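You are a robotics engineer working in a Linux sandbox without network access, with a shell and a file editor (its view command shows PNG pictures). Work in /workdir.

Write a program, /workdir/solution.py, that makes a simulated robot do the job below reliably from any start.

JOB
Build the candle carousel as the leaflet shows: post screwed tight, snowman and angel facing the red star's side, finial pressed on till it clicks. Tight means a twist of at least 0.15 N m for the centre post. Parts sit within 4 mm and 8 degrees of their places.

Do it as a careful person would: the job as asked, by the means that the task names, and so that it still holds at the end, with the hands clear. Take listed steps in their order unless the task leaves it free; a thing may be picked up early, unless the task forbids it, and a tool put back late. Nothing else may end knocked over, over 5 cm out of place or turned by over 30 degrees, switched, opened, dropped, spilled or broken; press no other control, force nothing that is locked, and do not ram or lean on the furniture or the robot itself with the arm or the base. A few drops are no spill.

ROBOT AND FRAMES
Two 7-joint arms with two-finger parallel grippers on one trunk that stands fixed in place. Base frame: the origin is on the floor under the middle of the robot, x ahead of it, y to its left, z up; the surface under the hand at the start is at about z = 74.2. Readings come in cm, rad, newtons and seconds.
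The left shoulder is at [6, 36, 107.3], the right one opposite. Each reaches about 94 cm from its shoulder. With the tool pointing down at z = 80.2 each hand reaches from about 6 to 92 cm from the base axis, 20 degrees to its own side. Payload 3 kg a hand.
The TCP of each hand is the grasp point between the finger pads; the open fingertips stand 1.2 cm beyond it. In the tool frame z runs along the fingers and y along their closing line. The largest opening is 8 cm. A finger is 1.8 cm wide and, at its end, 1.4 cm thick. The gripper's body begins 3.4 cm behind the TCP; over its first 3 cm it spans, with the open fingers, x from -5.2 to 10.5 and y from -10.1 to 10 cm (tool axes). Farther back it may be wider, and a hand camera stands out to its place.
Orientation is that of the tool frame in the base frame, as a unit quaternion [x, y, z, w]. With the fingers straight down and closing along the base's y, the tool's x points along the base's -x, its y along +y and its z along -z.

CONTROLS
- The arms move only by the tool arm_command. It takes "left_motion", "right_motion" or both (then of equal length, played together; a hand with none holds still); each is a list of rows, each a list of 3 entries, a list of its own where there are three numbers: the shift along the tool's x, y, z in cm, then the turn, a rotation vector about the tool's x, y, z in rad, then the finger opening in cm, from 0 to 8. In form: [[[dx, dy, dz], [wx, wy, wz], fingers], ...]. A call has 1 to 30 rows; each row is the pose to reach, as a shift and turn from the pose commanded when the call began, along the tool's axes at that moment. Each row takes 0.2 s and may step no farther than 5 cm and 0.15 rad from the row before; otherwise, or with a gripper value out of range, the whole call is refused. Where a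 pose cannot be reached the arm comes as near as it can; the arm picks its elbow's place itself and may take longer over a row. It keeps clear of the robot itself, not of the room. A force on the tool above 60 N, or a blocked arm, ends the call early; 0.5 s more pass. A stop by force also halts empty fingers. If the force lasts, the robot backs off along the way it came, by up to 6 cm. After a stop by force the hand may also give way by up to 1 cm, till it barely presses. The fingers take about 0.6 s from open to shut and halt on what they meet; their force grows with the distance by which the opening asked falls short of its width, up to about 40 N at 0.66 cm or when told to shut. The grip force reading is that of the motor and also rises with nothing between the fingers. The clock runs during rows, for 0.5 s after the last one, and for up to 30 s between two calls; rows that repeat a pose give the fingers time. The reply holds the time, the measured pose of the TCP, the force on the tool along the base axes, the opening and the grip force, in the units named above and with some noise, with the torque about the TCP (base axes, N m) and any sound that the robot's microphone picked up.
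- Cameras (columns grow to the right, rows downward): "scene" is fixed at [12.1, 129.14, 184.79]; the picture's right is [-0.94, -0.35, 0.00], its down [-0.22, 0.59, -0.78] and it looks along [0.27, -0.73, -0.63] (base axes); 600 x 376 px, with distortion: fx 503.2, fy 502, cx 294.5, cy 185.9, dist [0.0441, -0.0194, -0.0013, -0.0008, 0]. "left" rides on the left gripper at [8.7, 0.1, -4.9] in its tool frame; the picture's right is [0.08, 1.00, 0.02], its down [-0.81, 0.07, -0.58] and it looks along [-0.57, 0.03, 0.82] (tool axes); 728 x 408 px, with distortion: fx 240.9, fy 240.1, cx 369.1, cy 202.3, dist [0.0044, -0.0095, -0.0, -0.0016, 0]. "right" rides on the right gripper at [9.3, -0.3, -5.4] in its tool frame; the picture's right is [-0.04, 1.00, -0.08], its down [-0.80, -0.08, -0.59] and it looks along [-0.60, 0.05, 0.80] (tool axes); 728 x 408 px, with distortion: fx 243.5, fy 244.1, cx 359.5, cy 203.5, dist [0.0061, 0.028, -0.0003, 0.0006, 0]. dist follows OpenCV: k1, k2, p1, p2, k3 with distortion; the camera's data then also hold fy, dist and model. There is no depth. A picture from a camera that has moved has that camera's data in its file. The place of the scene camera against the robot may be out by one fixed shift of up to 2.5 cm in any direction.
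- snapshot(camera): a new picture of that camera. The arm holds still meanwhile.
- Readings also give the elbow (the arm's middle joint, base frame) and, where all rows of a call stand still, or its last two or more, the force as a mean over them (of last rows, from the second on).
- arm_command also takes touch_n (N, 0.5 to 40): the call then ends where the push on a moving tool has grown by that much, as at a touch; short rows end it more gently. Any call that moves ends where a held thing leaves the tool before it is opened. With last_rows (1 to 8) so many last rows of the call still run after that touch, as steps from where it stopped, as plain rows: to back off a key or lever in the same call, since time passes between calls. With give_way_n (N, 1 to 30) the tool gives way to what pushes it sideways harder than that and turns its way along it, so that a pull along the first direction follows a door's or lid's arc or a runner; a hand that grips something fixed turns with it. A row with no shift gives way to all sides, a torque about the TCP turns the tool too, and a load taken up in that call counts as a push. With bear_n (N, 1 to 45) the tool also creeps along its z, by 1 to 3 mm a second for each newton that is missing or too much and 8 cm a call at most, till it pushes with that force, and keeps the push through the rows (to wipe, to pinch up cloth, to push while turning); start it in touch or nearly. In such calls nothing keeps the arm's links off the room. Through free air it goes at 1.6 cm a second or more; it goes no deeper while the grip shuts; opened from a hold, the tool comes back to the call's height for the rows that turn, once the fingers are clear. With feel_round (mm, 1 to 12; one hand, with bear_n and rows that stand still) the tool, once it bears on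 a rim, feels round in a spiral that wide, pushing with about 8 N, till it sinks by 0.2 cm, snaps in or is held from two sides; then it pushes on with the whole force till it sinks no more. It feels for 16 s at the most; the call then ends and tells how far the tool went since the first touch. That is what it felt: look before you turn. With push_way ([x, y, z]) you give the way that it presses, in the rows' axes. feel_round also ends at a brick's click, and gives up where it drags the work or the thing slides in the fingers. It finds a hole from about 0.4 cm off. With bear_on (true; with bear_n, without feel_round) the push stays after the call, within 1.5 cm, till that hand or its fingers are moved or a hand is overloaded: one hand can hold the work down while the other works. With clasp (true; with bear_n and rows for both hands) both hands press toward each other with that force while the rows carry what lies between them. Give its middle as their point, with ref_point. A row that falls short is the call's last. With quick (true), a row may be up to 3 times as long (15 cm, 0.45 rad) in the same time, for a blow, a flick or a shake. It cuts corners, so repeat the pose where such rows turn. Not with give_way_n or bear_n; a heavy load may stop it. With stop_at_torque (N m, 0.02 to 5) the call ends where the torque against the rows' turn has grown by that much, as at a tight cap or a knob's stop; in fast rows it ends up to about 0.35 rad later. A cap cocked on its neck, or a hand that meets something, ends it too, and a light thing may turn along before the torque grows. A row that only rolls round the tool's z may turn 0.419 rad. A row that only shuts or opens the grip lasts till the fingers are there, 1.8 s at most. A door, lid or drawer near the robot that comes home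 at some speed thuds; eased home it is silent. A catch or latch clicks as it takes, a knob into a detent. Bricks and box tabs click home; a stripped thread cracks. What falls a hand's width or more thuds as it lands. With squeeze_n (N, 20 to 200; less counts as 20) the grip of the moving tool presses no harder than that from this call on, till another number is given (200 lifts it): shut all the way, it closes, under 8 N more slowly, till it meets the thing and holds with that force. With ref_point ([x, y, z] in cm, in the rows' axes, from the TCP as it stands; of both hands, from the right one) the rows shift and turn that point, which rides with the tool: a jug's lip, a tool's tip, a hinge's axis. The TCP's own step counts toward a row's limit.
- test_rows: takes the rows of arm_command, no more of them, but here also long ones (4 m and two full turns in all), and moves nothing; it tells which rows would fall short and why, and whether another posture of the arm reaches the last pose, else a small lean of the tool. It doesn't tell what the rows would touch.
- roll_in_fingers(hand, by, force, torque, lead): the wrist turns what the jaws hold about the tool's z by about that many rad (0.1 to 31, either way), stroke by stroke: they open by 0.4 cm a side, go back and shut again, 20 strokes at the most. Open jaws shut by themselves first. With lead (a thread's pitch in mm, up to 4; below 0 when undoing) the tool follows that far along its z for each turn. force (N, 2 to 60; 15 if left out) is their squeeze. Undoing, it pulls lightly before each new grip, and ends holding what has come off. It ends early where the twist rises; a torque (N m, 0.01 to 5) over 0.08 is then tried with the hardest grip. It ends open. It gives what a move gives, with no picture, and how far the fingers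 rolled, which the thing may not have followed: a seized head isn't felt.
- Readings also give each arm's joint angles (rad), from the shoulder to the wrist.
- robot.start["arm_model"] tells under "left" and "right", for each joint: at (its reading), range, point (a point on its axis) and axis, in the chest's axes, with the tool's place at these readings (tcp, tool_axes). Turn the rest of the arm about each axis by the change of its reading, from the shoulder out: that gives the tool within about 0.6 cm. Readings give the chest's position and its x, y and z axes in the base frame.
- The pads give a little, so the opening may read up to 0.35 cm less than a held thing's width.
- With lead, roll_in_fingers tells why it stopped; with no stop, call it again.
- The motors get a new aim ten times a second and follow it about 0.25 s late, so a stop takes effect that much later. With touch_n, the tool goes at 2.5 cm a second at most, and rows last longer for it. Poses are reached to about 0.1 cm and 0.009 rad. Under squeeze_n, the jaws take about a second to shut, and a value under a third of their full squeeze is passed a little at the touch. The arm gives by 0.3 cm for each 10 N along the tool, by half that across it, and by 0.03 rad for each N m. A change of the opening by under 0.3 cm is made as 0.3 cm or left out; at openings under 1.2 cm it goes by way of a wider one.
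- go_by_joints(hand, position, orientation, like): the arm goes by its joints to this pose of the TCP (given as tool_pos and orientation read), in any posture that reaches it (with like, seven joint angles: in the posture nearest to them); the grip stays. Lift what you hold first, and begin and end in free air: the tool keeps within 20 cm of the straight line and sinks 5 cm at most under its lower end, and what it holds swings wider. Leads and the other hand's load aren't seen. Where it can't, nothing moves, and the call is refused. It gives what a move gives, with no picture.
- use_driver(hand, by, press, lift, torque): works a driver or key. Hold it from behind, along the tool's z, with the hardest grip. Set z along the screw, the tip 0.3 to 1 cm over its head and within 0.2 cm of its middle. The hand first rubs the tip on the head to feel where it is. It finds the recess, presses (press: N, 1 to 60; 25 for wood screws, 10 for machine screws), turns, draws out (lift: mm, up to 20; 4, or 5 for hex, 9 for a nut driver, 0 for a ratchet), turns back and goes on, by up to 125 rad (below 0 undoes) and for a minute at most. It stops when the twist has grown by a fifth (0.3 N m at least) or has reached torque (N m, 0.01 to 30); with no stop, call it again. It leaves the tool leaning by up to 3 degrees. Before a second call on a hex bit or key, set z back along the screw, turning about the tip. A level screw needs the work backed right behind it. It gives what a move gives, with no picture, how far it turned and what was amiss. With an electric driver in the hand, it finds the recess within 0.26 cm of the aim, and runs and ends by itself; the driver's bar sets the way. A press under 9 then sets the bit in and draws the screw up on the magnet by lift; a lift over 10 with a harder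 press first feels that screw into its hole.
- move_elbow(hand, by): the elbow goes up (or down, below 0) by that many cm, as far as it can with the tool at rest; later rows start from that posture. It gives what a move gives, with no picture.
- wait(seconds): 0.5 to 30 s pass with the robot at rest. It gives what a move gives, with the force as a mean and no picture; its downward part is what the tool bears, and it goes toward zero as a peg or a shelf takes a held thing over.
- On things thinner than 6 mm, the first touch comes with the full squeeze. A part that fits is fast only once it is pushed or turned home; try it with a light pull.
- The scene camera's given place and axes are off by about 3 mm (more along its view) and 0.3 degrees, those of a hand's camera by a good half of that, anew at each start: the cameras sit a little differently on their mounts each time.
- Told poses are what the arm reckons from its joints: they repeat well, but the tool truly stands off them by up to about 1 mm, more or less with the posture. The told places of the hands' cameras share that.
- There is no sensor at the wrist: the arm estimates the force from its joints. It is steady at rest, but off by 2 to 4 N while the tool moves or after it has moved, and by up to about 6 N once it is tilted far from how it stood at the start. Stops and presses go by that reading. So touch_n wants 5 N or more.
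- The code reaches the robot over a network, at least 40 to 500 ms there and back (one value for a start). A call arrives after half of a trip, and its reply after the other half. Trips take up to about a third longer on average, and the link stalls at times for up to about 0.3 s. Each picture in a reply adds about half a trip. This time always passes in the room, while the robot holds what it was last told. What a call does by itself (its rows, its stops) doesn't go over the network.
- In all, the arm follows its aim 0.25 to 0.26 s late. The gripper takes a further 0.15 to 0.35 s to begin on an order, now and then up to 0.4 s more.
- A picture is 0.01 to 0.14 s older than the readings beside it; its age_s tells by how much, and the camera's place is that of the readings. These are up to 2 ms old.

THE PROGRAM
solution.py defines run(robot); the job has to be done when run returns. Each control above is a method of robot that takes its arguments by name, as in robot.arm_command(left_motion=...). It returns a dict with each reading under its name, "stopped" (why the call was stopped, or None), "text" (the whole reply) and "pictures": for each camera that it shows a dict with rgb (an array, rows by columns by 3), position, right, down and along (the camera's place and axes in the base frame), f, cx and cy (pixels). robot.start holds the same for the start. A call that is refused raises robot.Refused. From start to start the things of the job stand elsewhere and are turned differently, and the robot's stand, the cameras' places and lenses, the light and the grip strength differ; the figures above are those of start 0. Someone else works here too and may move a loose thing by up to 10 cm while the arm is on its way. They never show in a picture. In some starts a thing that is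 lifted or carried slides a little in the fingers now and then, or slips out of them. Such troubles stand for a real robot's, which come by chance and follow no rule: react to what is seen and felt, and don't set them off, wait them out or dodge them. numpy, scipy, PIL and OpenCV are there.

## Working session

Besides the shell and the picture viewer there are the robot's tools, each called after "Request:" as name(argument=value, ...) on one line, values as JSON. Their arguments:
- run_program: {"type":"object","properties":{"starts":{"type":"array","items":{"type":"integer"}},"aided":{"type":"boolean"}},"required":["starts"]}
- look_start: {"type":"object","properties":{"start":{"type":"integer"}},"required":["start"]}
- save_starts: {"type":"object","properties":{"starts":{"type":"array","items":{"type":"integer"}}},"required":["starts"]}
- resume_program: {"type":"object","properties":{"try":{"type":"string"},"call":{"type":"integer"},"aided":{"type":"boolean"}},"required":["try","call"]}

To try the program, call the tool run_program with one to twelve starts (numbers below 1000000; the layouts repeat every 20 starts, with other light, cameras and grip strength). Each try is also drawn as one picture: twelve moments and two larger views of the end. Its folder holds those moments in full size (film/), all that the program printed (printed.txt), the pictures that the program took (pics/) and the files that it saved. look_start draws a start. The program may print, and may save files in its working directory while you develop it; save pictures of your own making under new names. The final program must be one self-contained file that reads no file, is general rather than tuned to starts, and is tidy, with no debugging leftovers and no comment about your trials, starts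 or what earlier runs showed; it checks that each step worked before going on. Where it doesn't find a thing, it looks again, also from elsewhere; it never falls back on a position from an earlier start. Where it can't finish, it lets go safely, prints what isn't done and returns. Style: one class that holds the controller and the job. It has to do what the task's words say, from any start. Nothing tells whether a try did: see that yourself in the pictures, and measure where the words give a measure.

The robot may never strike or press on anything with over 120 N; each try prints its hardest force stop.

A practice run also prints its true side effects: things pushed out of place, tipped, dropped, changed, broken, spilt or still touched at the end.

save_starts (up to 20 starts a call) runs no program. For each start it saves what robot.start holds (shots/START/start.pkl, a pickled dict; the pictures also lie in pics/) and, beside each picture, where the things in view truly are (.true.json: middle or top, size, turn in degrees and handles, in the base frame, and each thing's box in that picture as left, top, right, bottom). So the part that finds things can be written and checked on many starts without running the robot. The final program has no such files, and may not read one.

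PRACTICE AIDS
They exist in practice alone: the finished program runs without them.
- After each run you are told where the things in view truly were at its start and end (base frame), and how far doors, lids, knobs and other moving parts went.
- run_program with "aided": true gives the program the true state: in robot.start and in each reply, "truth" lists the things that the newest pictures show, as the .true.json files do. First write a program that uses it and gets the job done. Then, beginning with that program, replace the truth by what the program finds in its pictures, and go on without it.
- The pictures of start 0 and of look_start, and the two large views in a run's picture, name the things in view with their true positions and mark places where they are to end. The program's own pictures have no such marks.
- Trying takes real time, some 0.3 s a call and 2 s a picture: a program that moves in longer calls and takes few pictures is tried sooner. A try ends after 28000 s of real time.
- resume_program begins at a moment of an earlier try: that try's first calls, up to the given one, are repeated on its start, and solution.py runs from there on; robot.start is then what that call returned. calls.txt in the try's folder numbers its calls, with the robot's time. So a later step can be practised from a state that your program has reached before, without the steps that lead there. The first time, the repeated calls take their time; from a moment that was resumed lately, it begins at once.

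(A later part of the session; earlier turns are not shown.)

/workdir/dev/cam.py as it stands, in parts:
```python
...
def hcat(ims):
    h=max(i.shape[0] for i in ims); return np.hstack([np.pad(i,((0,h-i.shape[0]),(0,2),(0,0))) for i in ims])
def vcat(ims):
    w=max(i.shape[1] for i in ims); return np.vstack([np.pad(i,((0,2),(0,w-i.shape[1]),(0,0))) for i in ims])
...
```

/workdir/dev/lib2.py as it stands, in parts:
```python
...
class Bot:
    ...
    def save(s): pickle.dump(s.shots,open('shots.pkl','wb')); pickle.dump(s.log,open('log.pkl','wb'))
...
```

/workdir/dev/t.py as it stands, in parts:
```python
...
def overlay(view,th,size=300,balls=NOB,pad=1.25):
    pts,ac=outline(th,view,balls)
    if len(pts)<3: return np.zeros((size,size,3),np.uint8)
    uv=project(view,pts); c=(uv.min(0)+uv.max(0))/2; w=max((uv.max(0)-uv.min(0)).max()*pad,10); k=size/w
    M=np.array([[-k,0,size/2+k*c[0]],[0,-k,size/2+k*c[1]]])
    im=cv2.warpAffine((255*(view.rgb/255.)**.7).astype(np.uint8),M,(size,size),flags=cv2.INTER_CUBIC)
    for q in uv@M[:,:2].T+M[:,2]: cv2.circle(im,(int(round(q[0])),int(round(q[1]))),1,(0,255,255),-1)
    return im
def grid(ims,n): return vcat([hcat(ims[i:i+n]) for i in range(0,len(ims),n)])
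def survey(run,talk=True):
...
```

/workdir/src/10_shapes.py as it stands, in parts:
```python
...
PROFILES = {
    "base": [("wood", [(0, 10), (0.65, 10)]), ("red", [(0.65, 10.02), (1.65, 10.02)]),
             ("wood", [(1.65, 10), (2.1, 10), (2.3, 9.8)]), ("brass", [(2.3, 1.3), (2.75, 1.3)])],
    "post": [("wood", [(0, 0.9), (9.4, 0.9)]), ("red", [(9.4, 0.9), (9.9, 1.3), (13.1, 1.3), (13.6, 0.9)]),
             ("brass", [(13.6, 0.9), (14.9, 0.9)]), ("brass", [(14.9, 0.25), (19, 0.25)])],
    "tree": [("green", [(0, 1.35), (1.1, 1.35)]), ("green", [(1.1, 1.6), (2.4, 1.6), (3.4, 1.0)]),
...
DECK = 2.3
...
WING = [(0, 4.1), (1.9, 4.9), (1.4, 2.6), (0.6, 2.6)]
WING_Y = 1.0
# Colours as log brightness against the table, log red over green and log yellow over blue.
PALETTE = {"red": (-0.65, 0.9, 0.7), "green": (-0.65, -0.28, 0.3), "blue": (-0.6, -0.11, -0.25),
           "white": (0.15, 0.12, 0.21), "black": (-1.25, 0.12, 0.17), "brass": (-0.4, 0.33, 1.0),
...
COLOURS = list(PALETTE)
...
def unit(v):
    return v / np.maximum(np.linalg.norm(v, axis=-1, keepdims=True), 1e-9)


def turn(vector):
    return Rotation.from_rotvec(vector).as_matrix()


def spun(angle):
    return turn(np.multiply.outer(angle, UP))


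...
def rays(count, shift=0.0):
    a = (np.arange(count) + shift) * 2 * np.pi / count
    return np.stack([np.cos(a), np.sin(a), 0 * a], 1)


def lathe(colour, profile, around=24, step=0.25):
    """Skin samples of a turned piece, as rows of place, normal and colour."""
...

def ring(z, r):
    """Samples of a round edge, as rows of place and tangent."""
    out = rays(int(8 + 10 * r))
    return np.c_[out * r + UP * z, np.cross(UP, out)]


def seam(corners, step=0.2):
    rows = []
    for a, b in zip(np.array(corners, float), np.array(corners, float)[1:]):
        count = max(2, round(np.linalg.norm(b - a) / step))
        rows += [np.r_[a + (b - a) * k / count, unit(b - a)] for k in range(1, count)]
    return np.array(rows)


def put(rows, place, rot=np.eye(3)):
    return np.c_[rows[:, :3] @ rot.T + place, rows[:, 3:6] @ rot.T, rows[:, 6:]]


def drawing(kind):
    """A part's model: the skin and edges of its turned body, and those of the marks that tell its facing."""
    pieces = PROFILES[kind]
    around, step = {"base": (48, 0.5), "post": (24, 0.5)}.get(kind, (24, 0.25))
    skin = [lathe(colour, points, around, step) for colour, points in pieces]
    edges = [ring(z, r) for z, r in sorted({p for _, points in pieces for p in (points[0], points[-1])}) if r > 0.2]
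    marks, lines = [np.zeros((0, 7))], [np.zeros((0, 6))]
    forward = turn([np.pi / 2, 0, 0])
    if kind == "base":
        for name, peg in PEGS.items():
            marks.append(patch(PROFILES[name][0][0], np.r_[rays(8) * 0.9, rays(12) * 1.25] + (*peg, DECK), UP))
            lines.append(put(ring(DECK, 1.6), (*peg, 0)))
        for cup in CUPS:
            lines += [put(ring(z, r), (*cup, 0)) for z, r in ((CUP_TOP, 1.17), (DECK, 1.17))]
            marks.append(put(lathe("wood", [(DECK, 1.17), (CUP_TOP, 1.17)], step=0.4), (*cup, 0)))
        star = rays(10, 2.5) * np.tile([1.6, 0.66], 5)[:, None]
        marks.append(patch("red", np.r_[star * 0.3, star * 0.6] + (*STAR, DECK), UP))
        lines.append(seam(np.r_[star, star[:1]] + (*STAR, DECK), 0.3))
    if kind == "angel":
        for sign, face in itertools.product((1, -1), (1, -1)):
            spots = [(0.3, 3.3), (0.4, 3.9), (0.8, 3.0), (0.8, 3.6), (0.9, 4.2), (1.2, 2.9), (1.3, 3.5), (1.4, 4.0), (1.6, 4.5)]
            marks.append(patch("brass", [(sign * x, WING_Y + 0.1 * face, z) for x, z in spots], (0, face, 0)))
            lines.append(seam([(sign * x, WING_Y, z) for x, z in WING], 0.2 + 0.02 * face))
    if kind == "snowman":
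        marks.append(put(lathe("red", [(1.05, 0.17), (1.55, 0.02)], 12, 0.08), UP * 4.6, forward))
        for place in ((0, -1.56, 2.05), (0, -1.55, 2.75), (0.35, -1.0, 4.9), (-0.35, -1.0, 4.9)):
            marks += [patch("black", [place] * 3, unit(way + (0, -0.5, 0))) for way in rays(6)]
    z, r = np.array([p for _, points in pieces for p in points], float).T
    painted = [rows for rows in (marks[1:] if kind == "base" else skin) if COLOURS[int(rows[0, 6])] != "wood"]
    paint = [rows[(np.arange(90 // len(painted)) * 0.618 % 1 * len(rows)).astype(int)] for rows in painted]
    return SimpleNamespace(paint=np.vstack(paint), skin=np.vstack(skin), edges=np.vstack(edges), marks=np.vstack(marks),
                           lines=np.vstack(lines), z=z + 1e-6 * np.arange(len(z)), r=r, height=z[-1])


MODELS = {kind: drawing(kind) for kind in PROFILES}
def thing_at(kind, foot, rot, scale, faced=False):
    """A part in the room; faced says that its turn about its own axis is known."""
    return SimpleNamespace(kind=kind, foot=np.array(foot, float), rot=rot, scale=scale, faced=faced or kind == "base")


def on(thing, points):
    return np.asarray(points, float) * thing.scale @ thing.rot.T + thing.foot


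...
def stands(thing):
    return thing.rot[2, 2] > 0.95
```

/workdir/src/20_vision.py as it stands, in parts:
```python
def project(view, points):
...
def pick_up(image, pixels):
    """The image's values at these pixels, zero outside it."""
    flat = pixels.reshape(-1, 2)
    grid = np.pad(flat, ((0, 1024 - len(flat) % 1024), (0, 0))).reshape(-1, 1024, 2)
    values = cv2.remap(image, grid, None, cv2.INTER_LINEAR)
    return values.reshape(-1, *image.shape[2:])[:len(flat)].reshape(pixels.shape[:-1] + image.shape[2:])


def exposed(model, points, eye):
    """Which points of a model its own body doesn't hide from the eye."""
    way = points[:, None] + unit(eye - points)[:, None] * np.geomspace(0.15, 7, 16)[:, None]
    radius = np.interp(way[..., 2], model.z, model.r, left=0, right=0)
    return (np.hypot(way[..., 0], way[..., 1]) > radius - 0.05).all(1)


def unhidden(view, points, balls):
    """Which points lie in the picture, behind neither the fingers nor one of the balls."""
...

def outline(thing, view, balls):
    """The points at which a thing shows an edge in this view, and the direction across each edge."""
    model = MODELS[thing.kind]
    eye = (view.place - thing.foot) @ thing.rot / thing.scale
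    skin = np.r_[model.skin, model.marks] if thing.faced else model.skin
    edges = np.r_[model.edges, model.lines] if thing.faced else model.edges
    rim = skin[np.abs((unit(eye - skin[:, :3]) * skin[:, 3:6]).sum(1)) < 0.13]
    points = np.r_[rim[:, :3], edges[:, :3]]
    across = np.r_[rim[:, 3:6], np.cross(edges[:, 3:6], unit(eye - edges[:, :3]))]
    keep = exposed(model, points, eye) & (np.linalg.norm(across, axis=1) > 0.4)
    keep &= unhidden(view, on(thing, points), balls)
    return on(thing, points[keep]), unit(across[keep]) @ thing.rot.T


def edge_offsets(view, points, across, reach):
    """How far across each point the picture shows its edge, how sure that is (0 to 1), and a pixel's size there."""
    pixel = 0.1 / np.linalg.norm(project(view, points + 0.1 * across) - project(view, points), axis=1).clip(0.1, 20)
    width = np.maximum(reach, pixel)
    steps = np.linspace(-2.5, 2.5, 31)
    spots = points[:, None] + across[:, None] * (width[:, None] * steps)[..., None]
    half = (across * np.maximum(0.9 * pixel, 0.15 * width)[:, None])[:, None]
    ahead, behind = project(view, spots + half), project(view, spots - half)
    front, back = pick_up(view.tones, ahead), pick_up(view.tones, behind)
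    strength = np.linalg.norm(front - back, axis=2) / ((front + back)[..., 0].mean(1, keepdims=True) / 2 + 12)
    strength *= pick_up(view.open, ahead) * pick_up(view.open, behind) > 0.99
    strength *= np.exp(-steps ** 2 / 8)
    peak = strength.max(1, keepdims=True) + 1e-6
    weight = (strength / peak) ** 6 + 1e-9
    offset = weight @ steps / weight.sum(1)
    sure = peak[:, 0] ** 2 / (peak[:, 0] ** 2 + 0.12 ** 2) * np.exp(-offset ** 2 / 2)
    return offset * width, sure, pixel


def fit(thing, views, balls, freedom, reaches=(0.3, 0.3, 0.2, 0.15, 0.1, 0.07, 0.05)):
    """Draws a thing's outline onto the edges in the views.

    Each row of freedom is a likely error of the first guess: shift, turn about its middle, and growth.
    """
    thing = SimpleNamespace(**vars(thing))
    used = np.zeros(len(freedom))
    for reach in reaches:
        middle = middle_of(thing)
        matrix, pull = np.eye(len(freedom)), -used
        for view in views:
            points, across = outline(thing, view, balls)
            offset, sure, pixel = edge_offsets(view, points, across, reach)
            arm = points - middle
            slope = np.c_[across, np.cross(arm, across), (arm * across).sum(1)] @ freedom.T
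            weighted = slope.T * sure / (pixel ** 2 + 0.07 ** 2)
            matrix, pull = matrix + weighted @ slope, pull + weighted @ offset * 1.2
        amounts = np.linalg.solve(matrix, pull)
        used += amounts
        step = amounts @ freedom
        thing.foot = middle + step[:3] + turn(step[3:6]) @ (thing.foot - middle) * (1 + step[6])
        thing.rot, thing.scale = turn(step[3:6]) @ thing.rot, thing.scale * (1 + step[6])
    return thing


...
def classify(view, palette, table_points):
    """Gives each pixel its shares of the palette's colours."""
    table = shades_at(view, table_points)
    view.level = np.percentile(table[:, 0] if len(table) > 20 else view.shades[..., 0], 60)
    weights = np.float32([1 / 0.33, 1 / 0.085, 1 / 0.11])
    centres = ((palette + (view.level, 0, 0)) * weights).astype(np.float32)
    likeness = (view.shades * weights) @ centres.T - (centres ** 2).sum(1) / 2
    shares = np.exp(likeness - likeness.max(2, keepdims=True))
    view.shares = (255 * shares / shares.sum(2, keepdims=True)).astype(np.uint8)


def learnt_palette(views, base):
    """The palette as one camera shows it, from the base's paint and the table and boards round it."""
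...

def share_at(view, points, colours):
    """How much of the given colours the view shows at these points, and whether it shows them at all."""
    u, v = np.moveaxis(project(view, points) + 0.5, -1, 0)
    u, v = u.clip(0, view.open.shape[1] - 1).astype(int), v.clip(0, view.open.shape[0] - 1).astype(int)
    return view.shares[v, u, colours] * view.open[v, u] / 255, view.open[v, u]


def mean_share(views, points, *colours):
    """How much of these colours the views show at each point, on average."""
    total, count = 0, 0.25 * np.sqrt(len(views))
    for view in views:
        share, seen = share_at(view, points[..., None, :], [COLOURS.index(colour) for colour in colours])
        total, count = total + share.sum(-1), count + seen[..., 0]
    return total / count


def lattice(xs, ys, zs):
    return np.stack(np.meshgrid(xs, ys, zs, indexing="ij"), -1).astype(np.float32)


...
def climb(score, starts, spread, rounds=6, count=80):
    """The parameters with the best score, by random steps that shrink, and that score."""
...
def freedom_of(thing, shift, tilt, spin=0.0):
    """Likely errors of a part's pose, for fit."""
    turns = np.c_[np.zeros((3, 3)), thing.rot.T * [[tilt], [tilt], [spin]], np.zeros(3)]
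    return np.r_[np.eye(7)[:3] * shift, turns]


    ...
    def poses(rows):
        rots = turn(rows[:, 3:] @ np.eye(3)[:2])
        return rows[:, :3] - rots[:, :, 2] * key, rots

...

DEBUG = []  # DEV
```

View /tmp/a.png

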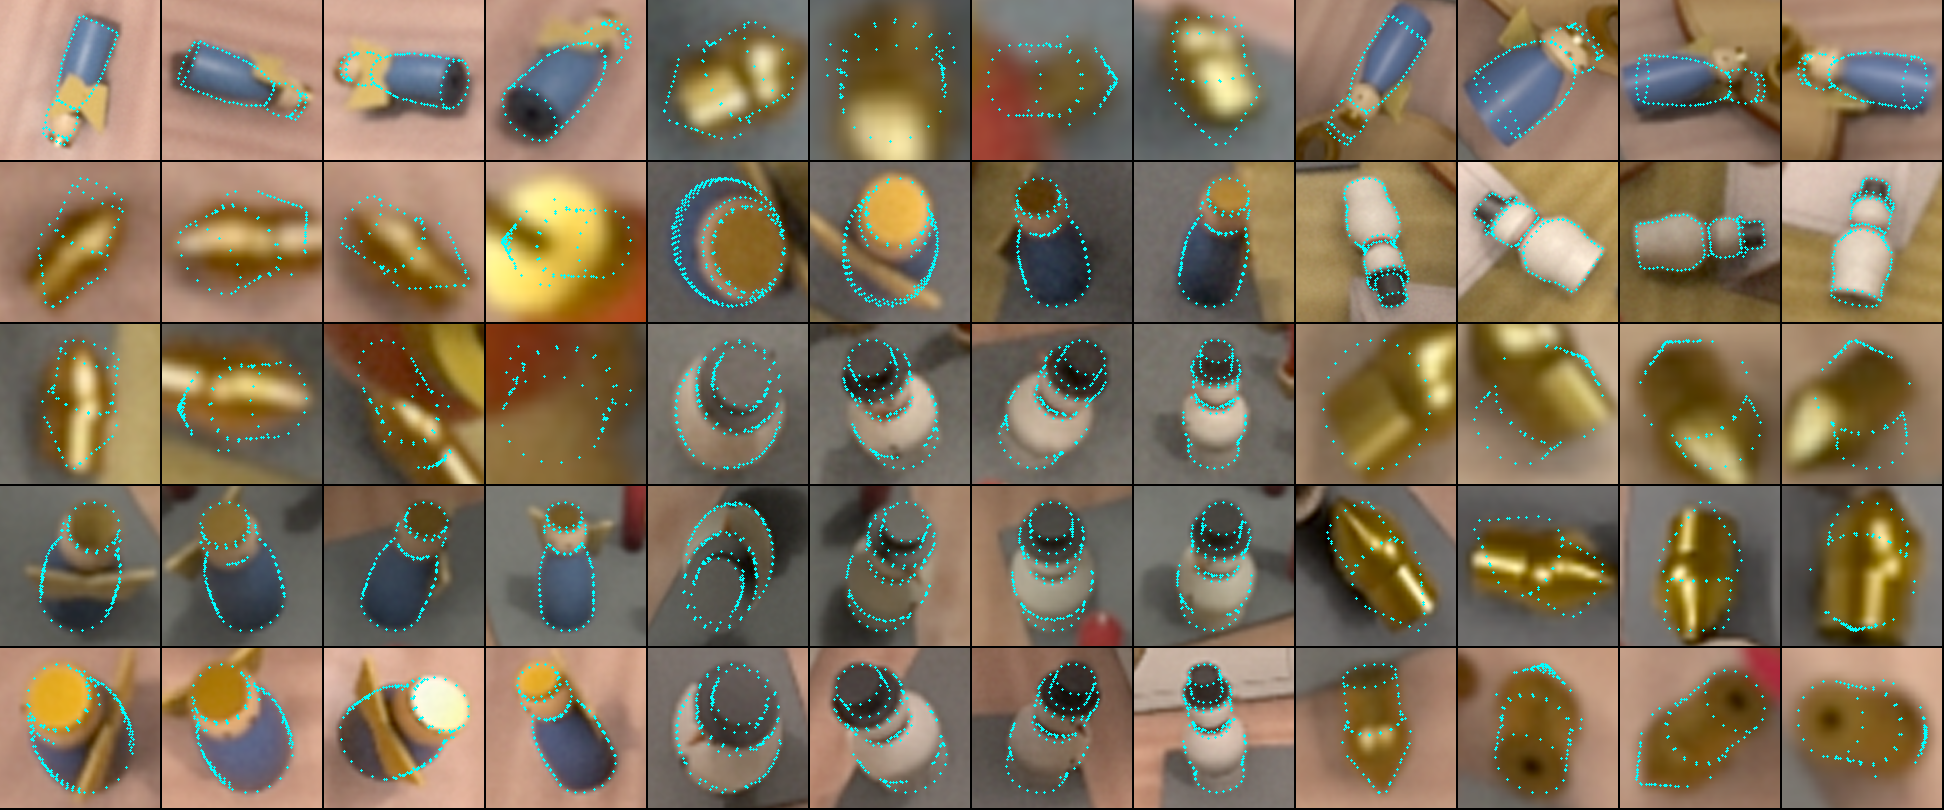

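```bash
cd /workdir && df -h . | tail -1 && du -sh runs && python - <<'E'
s=open('/workdir/src/10_shapes.py').read()
s=s.replace('''("brass", [(2.3, 1.3), (2.75, 1.3)])],''','''("brass", [(2.3, 1.3), (2.75, 1.3)]),
             ("brass", [(2.75, 0.38), (3.9, 0.38)])],''')
s=s.replace('''def ring(z, r):
    """Samples of a round edge, as rows of place and tangent."""
    out = rays(int(8 + 10 * r))
    return np.c_[out * r + UP * z, np.cross(UP, out)]


def seam(corners, step=0.2):''','''def ring(colour, z, r):
    """Samples of a round edge, as rows of place, tangent and the colour that ends there."""
    out = rays(int(22 * r ** 0.7))
    return np.c_[out * r + UP * z, np.cross(UP, out), np.full(len(out), COLOURS.index(colour))]


def seam(colour, corners, step=0.2):''').replace("k / count, unit(b - a)]","k / count, unit(b - a), COLOURS.index(colour)]")
s=s.replace('''    edges = [ring(z, r) for z, r in sorted({p for _, points in pieces for p in (points[0], points[-1])}) if r > 0.2]
    marks, lines = [np.zeros((0, 7))], [np.zeros((0, 6))]
    forward = turn([np.pi / 2, 0, 0])
''','''    ends = {p: colour for colour, points in sorted(pieces, key=lambda piece: -COLOURS.index(piece[0]))
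            for p in (points[0], points[-1])}
    edges = [ring(colour, z, r) for (z, r), colour in ends.items() if r > 0.2]
    marks, lines = [np.zeros((0, 7))], [np.zeros((0, 7))]
''').replace("put(ring(DECK, 1.6)","put(ring(PROFILES[name][0][0], DECK, 1.6)").replace("put(ring(z, r), (*cup",'put(ring("brass", z, r), (*cup').replace('lathe("wood", [(DECK','lathe("brass", [(DECK').replace("seam(np.r_[star",'seam("red", np.r_[star')
s=s.replace('''            lines.append(seam([(sign * x, WING_Y, z) for x, z in WING], 0.2 + 0.02 * face))
''','''        lines += [seam("brass", [(sign * x, WING_Y, z) for x, z in WING]) for sign in (1, -1)]
''')
a=s.index('''        for place in ((0, -1.56'''); b=s.index("    z, r = np.array([p for")
s=s[:a]+s[b:]
s=s.replace("UP * 4.6, forward)","UP * 4.6, turn([np.pi / 2, 0, 0]))").replace('"post": (24, 0.5)}.get(kind, (24, 0.25))','"post": (28, 0.4)}.get(kind, (28, 0.2))')
s=s.replace('''    painted = [rows for rows in (marks[1:] if kind == "base" else skin) if COLOURS[int(rows[0, 6])] != "wood"]''','''    plain = COLOURS.index("brass" if kind == "base" else "wood")
    painted = [rows for rows in (marks[1:] if kind == "base" else skin) if rows[0, 6] != plain]''')
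s=s.replace("WING_Y = 1.0\n","WING_Y = 1.0\nFACE = [(0, -1.15, 4.6), (0, -1.25, 4.6), (0, -1.35, 4.6), (0, -1.58, 2.05), (0, -1.57, 2.75), (0.35, -1.02, 4.9), (-0.35, -1.02, 4.9)]\n")
open('/workdir/src/10_shapes.py','w').write(s)

s=open('/workdir/src/20_vision.py').read()
a=s.index('def outline'); b=s.index('def fit(')
s=s[:a]+'''def outline(thing, view, balls):
    """The points at which a thing shows an edge in this view, the direction across each edge, and its colour."""
    model = MODELS[thing.kind]
    eye = (view.place - thing.foot) @ thing.rot / thing.scale
    skin = np.r_[model.skin, model.marks] if thing.kind == "base" else model.skin
    edges = np.r_[model.edges, model.lines] if thing.faced else model.edges.copy()
    edges[:, 3:6] = np.cross(edges[:, 3:6], unit(eye - edges[:, :3]))
    rows = np.r_[skin[np.abs((unit(eye - skin[:, :3]) * skin[:, 3:6]).sum(1)) < 0.12], edges]
    rows = rows[exposed(model, rows[:, :3], eye) & (np.linalg.norm(rows[:, 3:6], axis=1) > 0.4)]
    rows = rows[unhidden(view, on(thing, rows[:, :3]), balls)]
    cells = np.round(unit(rows[:, :3] - eye) * np.linalg.norm(eye) / 0.2) @ (1, 1e3, 1e6)
    rows = rows[np.unique(cells, return_index=True)[1]]
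    return on(thing, rows[:, :3]), unit(rows[:, 3:6]) @ thing.rot.T, rows[:, 6].astype(int)


def edge_offsets(view, points, across, colours, reach):
    """How far across each point the picture shows its edge, how sure that is (0 to 1), and a pixel's size there."""
    centre = project(view, points)
    way = (project(view, points + 0.1 * across) - centre) * 10
    pixel = 1 / np.linalg.norm(way, axis=1).clip(1, 200)
    width, steps = np.maximum(reach, pixel), np.linspace(-2.5, 2.5, 27, dtype=np.float32)
    spots = centre[:, None] + way[:, None] * (width[:, None] * steps)[..., None]
    half = (way * np.maximum(0.9 * pixel, 0.15 * width)[:, None])[:, None]
    front, back = pick_up(view.tones, spots + half), pick_up(view.tones, spots - half)
    strength = np.linalg.norm(front - back, axis=2) / ((front + back)[..., 0].mean(1, keepdims=True) / 2 + 12)
    (ahead, seen), (behind, also) = (share_in(view, spots + 2.5 * side, colours[:, None]) for side in (half, -half))
    strength *= seen * also * np.exp(-steps ** 2 / 8) * (0.35 + 0.65 * np.minimum(1, 2.5 * np.abs(ahead - behind)))
    peak = strength.max(1, keepdims=True) + 1e-6
    weight = (strength / peak) ** 6 + 1e-9
    offset = weight @ steps / weight.sum(1)
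    sure = peak[:, 0] ** 2 / (peak[:, 0] ** 2 + 0.09 ** 2) * (weight @ np.exp(-steps ** 2 / 2)) / weight.sum(1)
    return offset * width, sure, pixel


'''+s[b:]
s=s.replace("points, across = outline(","points, across, colours = outline(").replace("edge_offsets(view, points, across, reach)","edge_offsets(view, points, across, colours, reach)")
a=s.index('def share_at'); b=s.index('def mean_share')
s=s[:a]+'''def share_in(view, pixels, colours):
    """How much of the given colours the view shows at these pixels, and whether it shows them at all."""
    u = (pixels[..., 0] + 0.5).clip(0, view.open.shape[1] - 1).astype(int)
    v = (pixels[..., 1] + 0.5).clip(0, view.open.shape[0] - 1).astype(int)
    return view.shares[v, u, colours] * view.open[v, u] / 255, view.open[v, u]


def share_at(view, points, colours):
    return share_in(view, project(view, points), colours)


'''+s[b:]
s=s.replace('''    view.shares = (255 * shares / shares.sum(2, keepdims=True)).astype(np.uint8)
''','''    view.shares = (255 * shares / shares.sum(2, keepdims=True)).astype(np.uint8)
    brass = view.shares[..., COLOURS.index("brass")]
    brass[:] = cv2.morphologyEx(brass.copy(), cv2.MORPH_CLOSE, cv2.getStructuringElement(cv2.MORPH_ELLIPSE, (9, 9)))
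''').replace('''"""Gives each pixel its shares of the palette's colours."""''','''"""Gives each pixel its shares of the palette's colours; glints within brass count as brass."""''')
s=s.replace('''

DEBUG = []  # DEV
''','''

def with_facing(thing, views, balls):
    """A figure turned about its axis so that its wings, or its nose and buttons, are where the views show them."""
    model, spins = MODELS[thing.kind], spun(np.radians(np.arange(0, 360, 3)))
    evidence = np.zeros(len(spins))
    for view in views:
        eye = (view.place - thing.foot) @ thing.rot / thing.scale

        def all_round(places):
            local = (np.array(places) @ spins.transpose(0, 2, 1)).reshape(-1, 3)
            seen = exposed(model, local, eye) & unhidden(view, on(thing, local), balls)
            return on(thing, local), seen.reshape(len(spins), -1)

        if thing.kind == "snowman":
            points, seen = all_round(FACE)
            dark = (pick_up(view.shades, project(view, points)) @ (-1, 1, 0.3)).reshape(seen.shape)
            spot = dark - np.maximum(np.roll(dark, 5, 0), np.roll(dark, -5, 0))
            evidence += (np.tanh(spot.clip(0) / 0.3) * seen).sum(1) / len(FACE)
        else:
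            points, seen = all_round(model.lines[:, :3])
            along = (model.lines[:, 3:6] @ spins.transpose(0, 2, 1)).reshape(-1, 3) @ thing.rot.T
            colours = np.full(len(points), COLOURS.index("brass"))
            sure = edge_offsets(view, points, unit(np.cross(along, view.place - points)), colours, 0.12)[1]
            evidence += ((sure.reshape(seen.shape) - 0.25) * seen).mean(1)
            points, seen = all_round(model.marks[:, :3])
            shares = share_at(view, points[:, None], [COLOURS.index(name) for name in ("brass", "blue", "board")])[0]
            evidence += ((shares @ (0.5, -0.5, -0.5)).reshape(seen.shape) * seen).mean(1)
    evidence = ndimage.gaussian_filter1d(np.repeat(evidence, 3), 3, mode="wrap")
    best = evidence.argmax()
    faced = thing_at(thing.kind, thing.foot, thing.rot @ spun(np.radians(best - 1)), thing.scale, True)
    faced.certainty = evidence[best] - np.roll(evidence, -best)[25:-25].max()
    if thing.kind == "angel":
        faced = fit(faced, views, balls, freedom_of(faced, 0.2, 0.01 if stands(thing) else 0.1, 0.15), (0.15, 0.1, 0.07, 0.05, 0.05))
    return faced


def leaflet_points(poses, across, upward, behind=0.0):
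    """Points of a leaning leaflet for poses (x, y, z, yaw, width, lean); across and upward run from 0 to 1."""
    _, _, _, yaw, width, lean = poses.T[..., None]
    run = upward * 0.76 * width
    local = np.stack([run * np.cos(lean) + behind, (across - 0.5) * width, run * np.sin(lean) - behind], -1)
    return local @ spun(yaw[:, 0]).transpose(0, 2, 1) + poses[:, None, :3]


def find_leaflet(views, base):
    """Balls that cover the leaflet, which leans behind the base."""
    run, rim = np.linspace(0.04, 0.96, 14), np.ones(14)

    def border(poses, inset):
        across = np.r_[run, rim * inset, rim * (1 - inset)]
        return mean_share(views, leaflet_points(poses, across, np.r_[rim * inset, run, run]), "white").mean(1)

    starts = [(*(base.foot + (x, y, 0)), yaw, 42, 0.95)
              for x in range(10, 28, 2) for y in range(-16, 17, 3) for yaw in (-0.25, 0, 0.25)]
    pose, _ = climb(lambda poses: sum(border(poses, inset) - border(poses, -inset) for inset in (0.02, 0.06)),
                    starts, [1.2, 1.5, 0, 0.08, 2, 0.03], 8, 100)
    across, upward = np.meshgrid(np.linspace(0.03, 0.97, 17), np.linspace(0.03, 1, 14))
    points = leaflet_points(pose[None], across.ravel(), upward.ravel(), 0.9)[0]
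    return np.c_[points, np.full(len(points), 2.0)]


def find_boards(views, cells):
    """A mask of the cells that the grey boards cover."""
    grey = ndimage.binary_opening(mean_share(views, cells, "board") > 0.35, iterations=1)
    labels, count = ndimage.label(ndimage.binary_dilation(grey, iterations=2))
    boards = np.zeros(grey.shape, np.uint8)
    for label in range(1, count + 1):
        spots = np.argwhere(grey & (labels == label))[:, ::-1]
        box = cv2.minAreaRect(spots.astype(np.float32))
        if len(spots) > 200 and 18 < min(box[1]) and max(box[1]) < 70:
            cv2.fillConvexPoly(boards, np.round(cv2.boxPoints(box)).astype(np.int32), 1)
    return boards > 0


DEBUG = []  # DEV
''')
open('/workdir/src/20_vision.py','w').write(s)
E
sed -i 's/pts,ac=outline/pts,ac,_=outline/' dev/t.py
cat > /tmp/a.py <<'E'
exec(open('/workdir/dev/t.py').read())
ims=[];im2=[]
for st in (20,22,25,28,33,37):
    V,b,T=survey(f'011_start{st}',False)
    t0=time.time();L=find_leaflet(V,b); print(L[:,:3].mean(0),T['leaflet',0]['centre'],T['leaflet',0]['size'],time.time()-t0)
    cells=lattice(np.arange(15,100,.5),np.arange(-70,80,.5),[b.foot[2]])[:,:,0]
    B=find_boards(V,cells+UP*.9*b.scale)
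    bare=mean_share(V,cells,'table','shadow','wood'); bd=mean_share(V,cells+UP*1.6,'board','white','blue','black'); cl=mean_share(V,cells+UP*1.5,'red','green')
    im=np.stack([bare,bare*.8,bare*.6],-1)*255; im[B]=(bd[B,None]*[0,200,255]); im[cl>.6]=(255,0,0)
    im=cv2.resize(im.astype(np.uint8),None,fx=2,fy=2,interpolation=cv2.INTER_NEAREST)
    for p in L: cv2.circle(im,(int((p[1]+70)*4),int((p[0]-15)*4)),1,(0,255,0))
    ims.append(im[::-1,::-1])
    v=V[2]; im=v.rgb.copy()
    for q in project(v,L[:,:3]+[-.9,0,.9]): cv2.circle(im,(int(q[0]),int(q[1])),2,(0,255,0))
    im2.append(cv2.resize(im[::-1,::-1],(300,168)))
save('/tmp/a.png',vcat([grid(ims,3),hcat(im2)]))
E
python /tmp/a.py
```

```text
/dev/vda        252G  1.9G   80G   3% /
313M	runsTraceback (most recent call last):
  File "/tmp/a.py", line 4, in <module>
    V,b,T=survey(f'011_start{st}',False)
          ~~~~~~^^^^^^^^^^^^^^^^^^^^^^^^
  File "<string>", line 26, in survey
  File "/workdir/src/20_vision.py", line 116, in calibrate
    offset, sure, pixel = edge_offsets(view, points, across, colours, reach)
                          ~~~~~~~~~~~~^^^^^^^^^^^^^^^^^^^^^^^^^^^^^^^^^^^^^^
  File "/workdir/src/20_vision.py", line 66, in edge_offsets
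    (ahead, seen), (behind, also) = (share_in(view, spots + 2.5 * side, colours[:, None]) for side in (half, -half))
    ^^^^^^^^^^^^^^^^^^^^^^^^^^^^^
  File "/workdir/src/20_vision.py", line 66, in <genexpr>
    (ahead, seen), (behind, also) = (share_in(view, spots + 2.5 * side, colours[:, None]) for side in (half, -half))
                                     ~~~~~~~~^^^^^^^^^^^^^^^^^^^^^^^^^^^^^^^^^^^^^^^^^^^^
  File "/workdir/src/20_vision.py", line 193, in share_in
    return view.shares[v, u, colours] * view.open[v, u] / 255, view.open[v, u]
           ^^^^^^^^^^^
AttributeError: 'types.SimpleNamespace' object has no attribute 'shares'. Did you mean: 'shades'?
```

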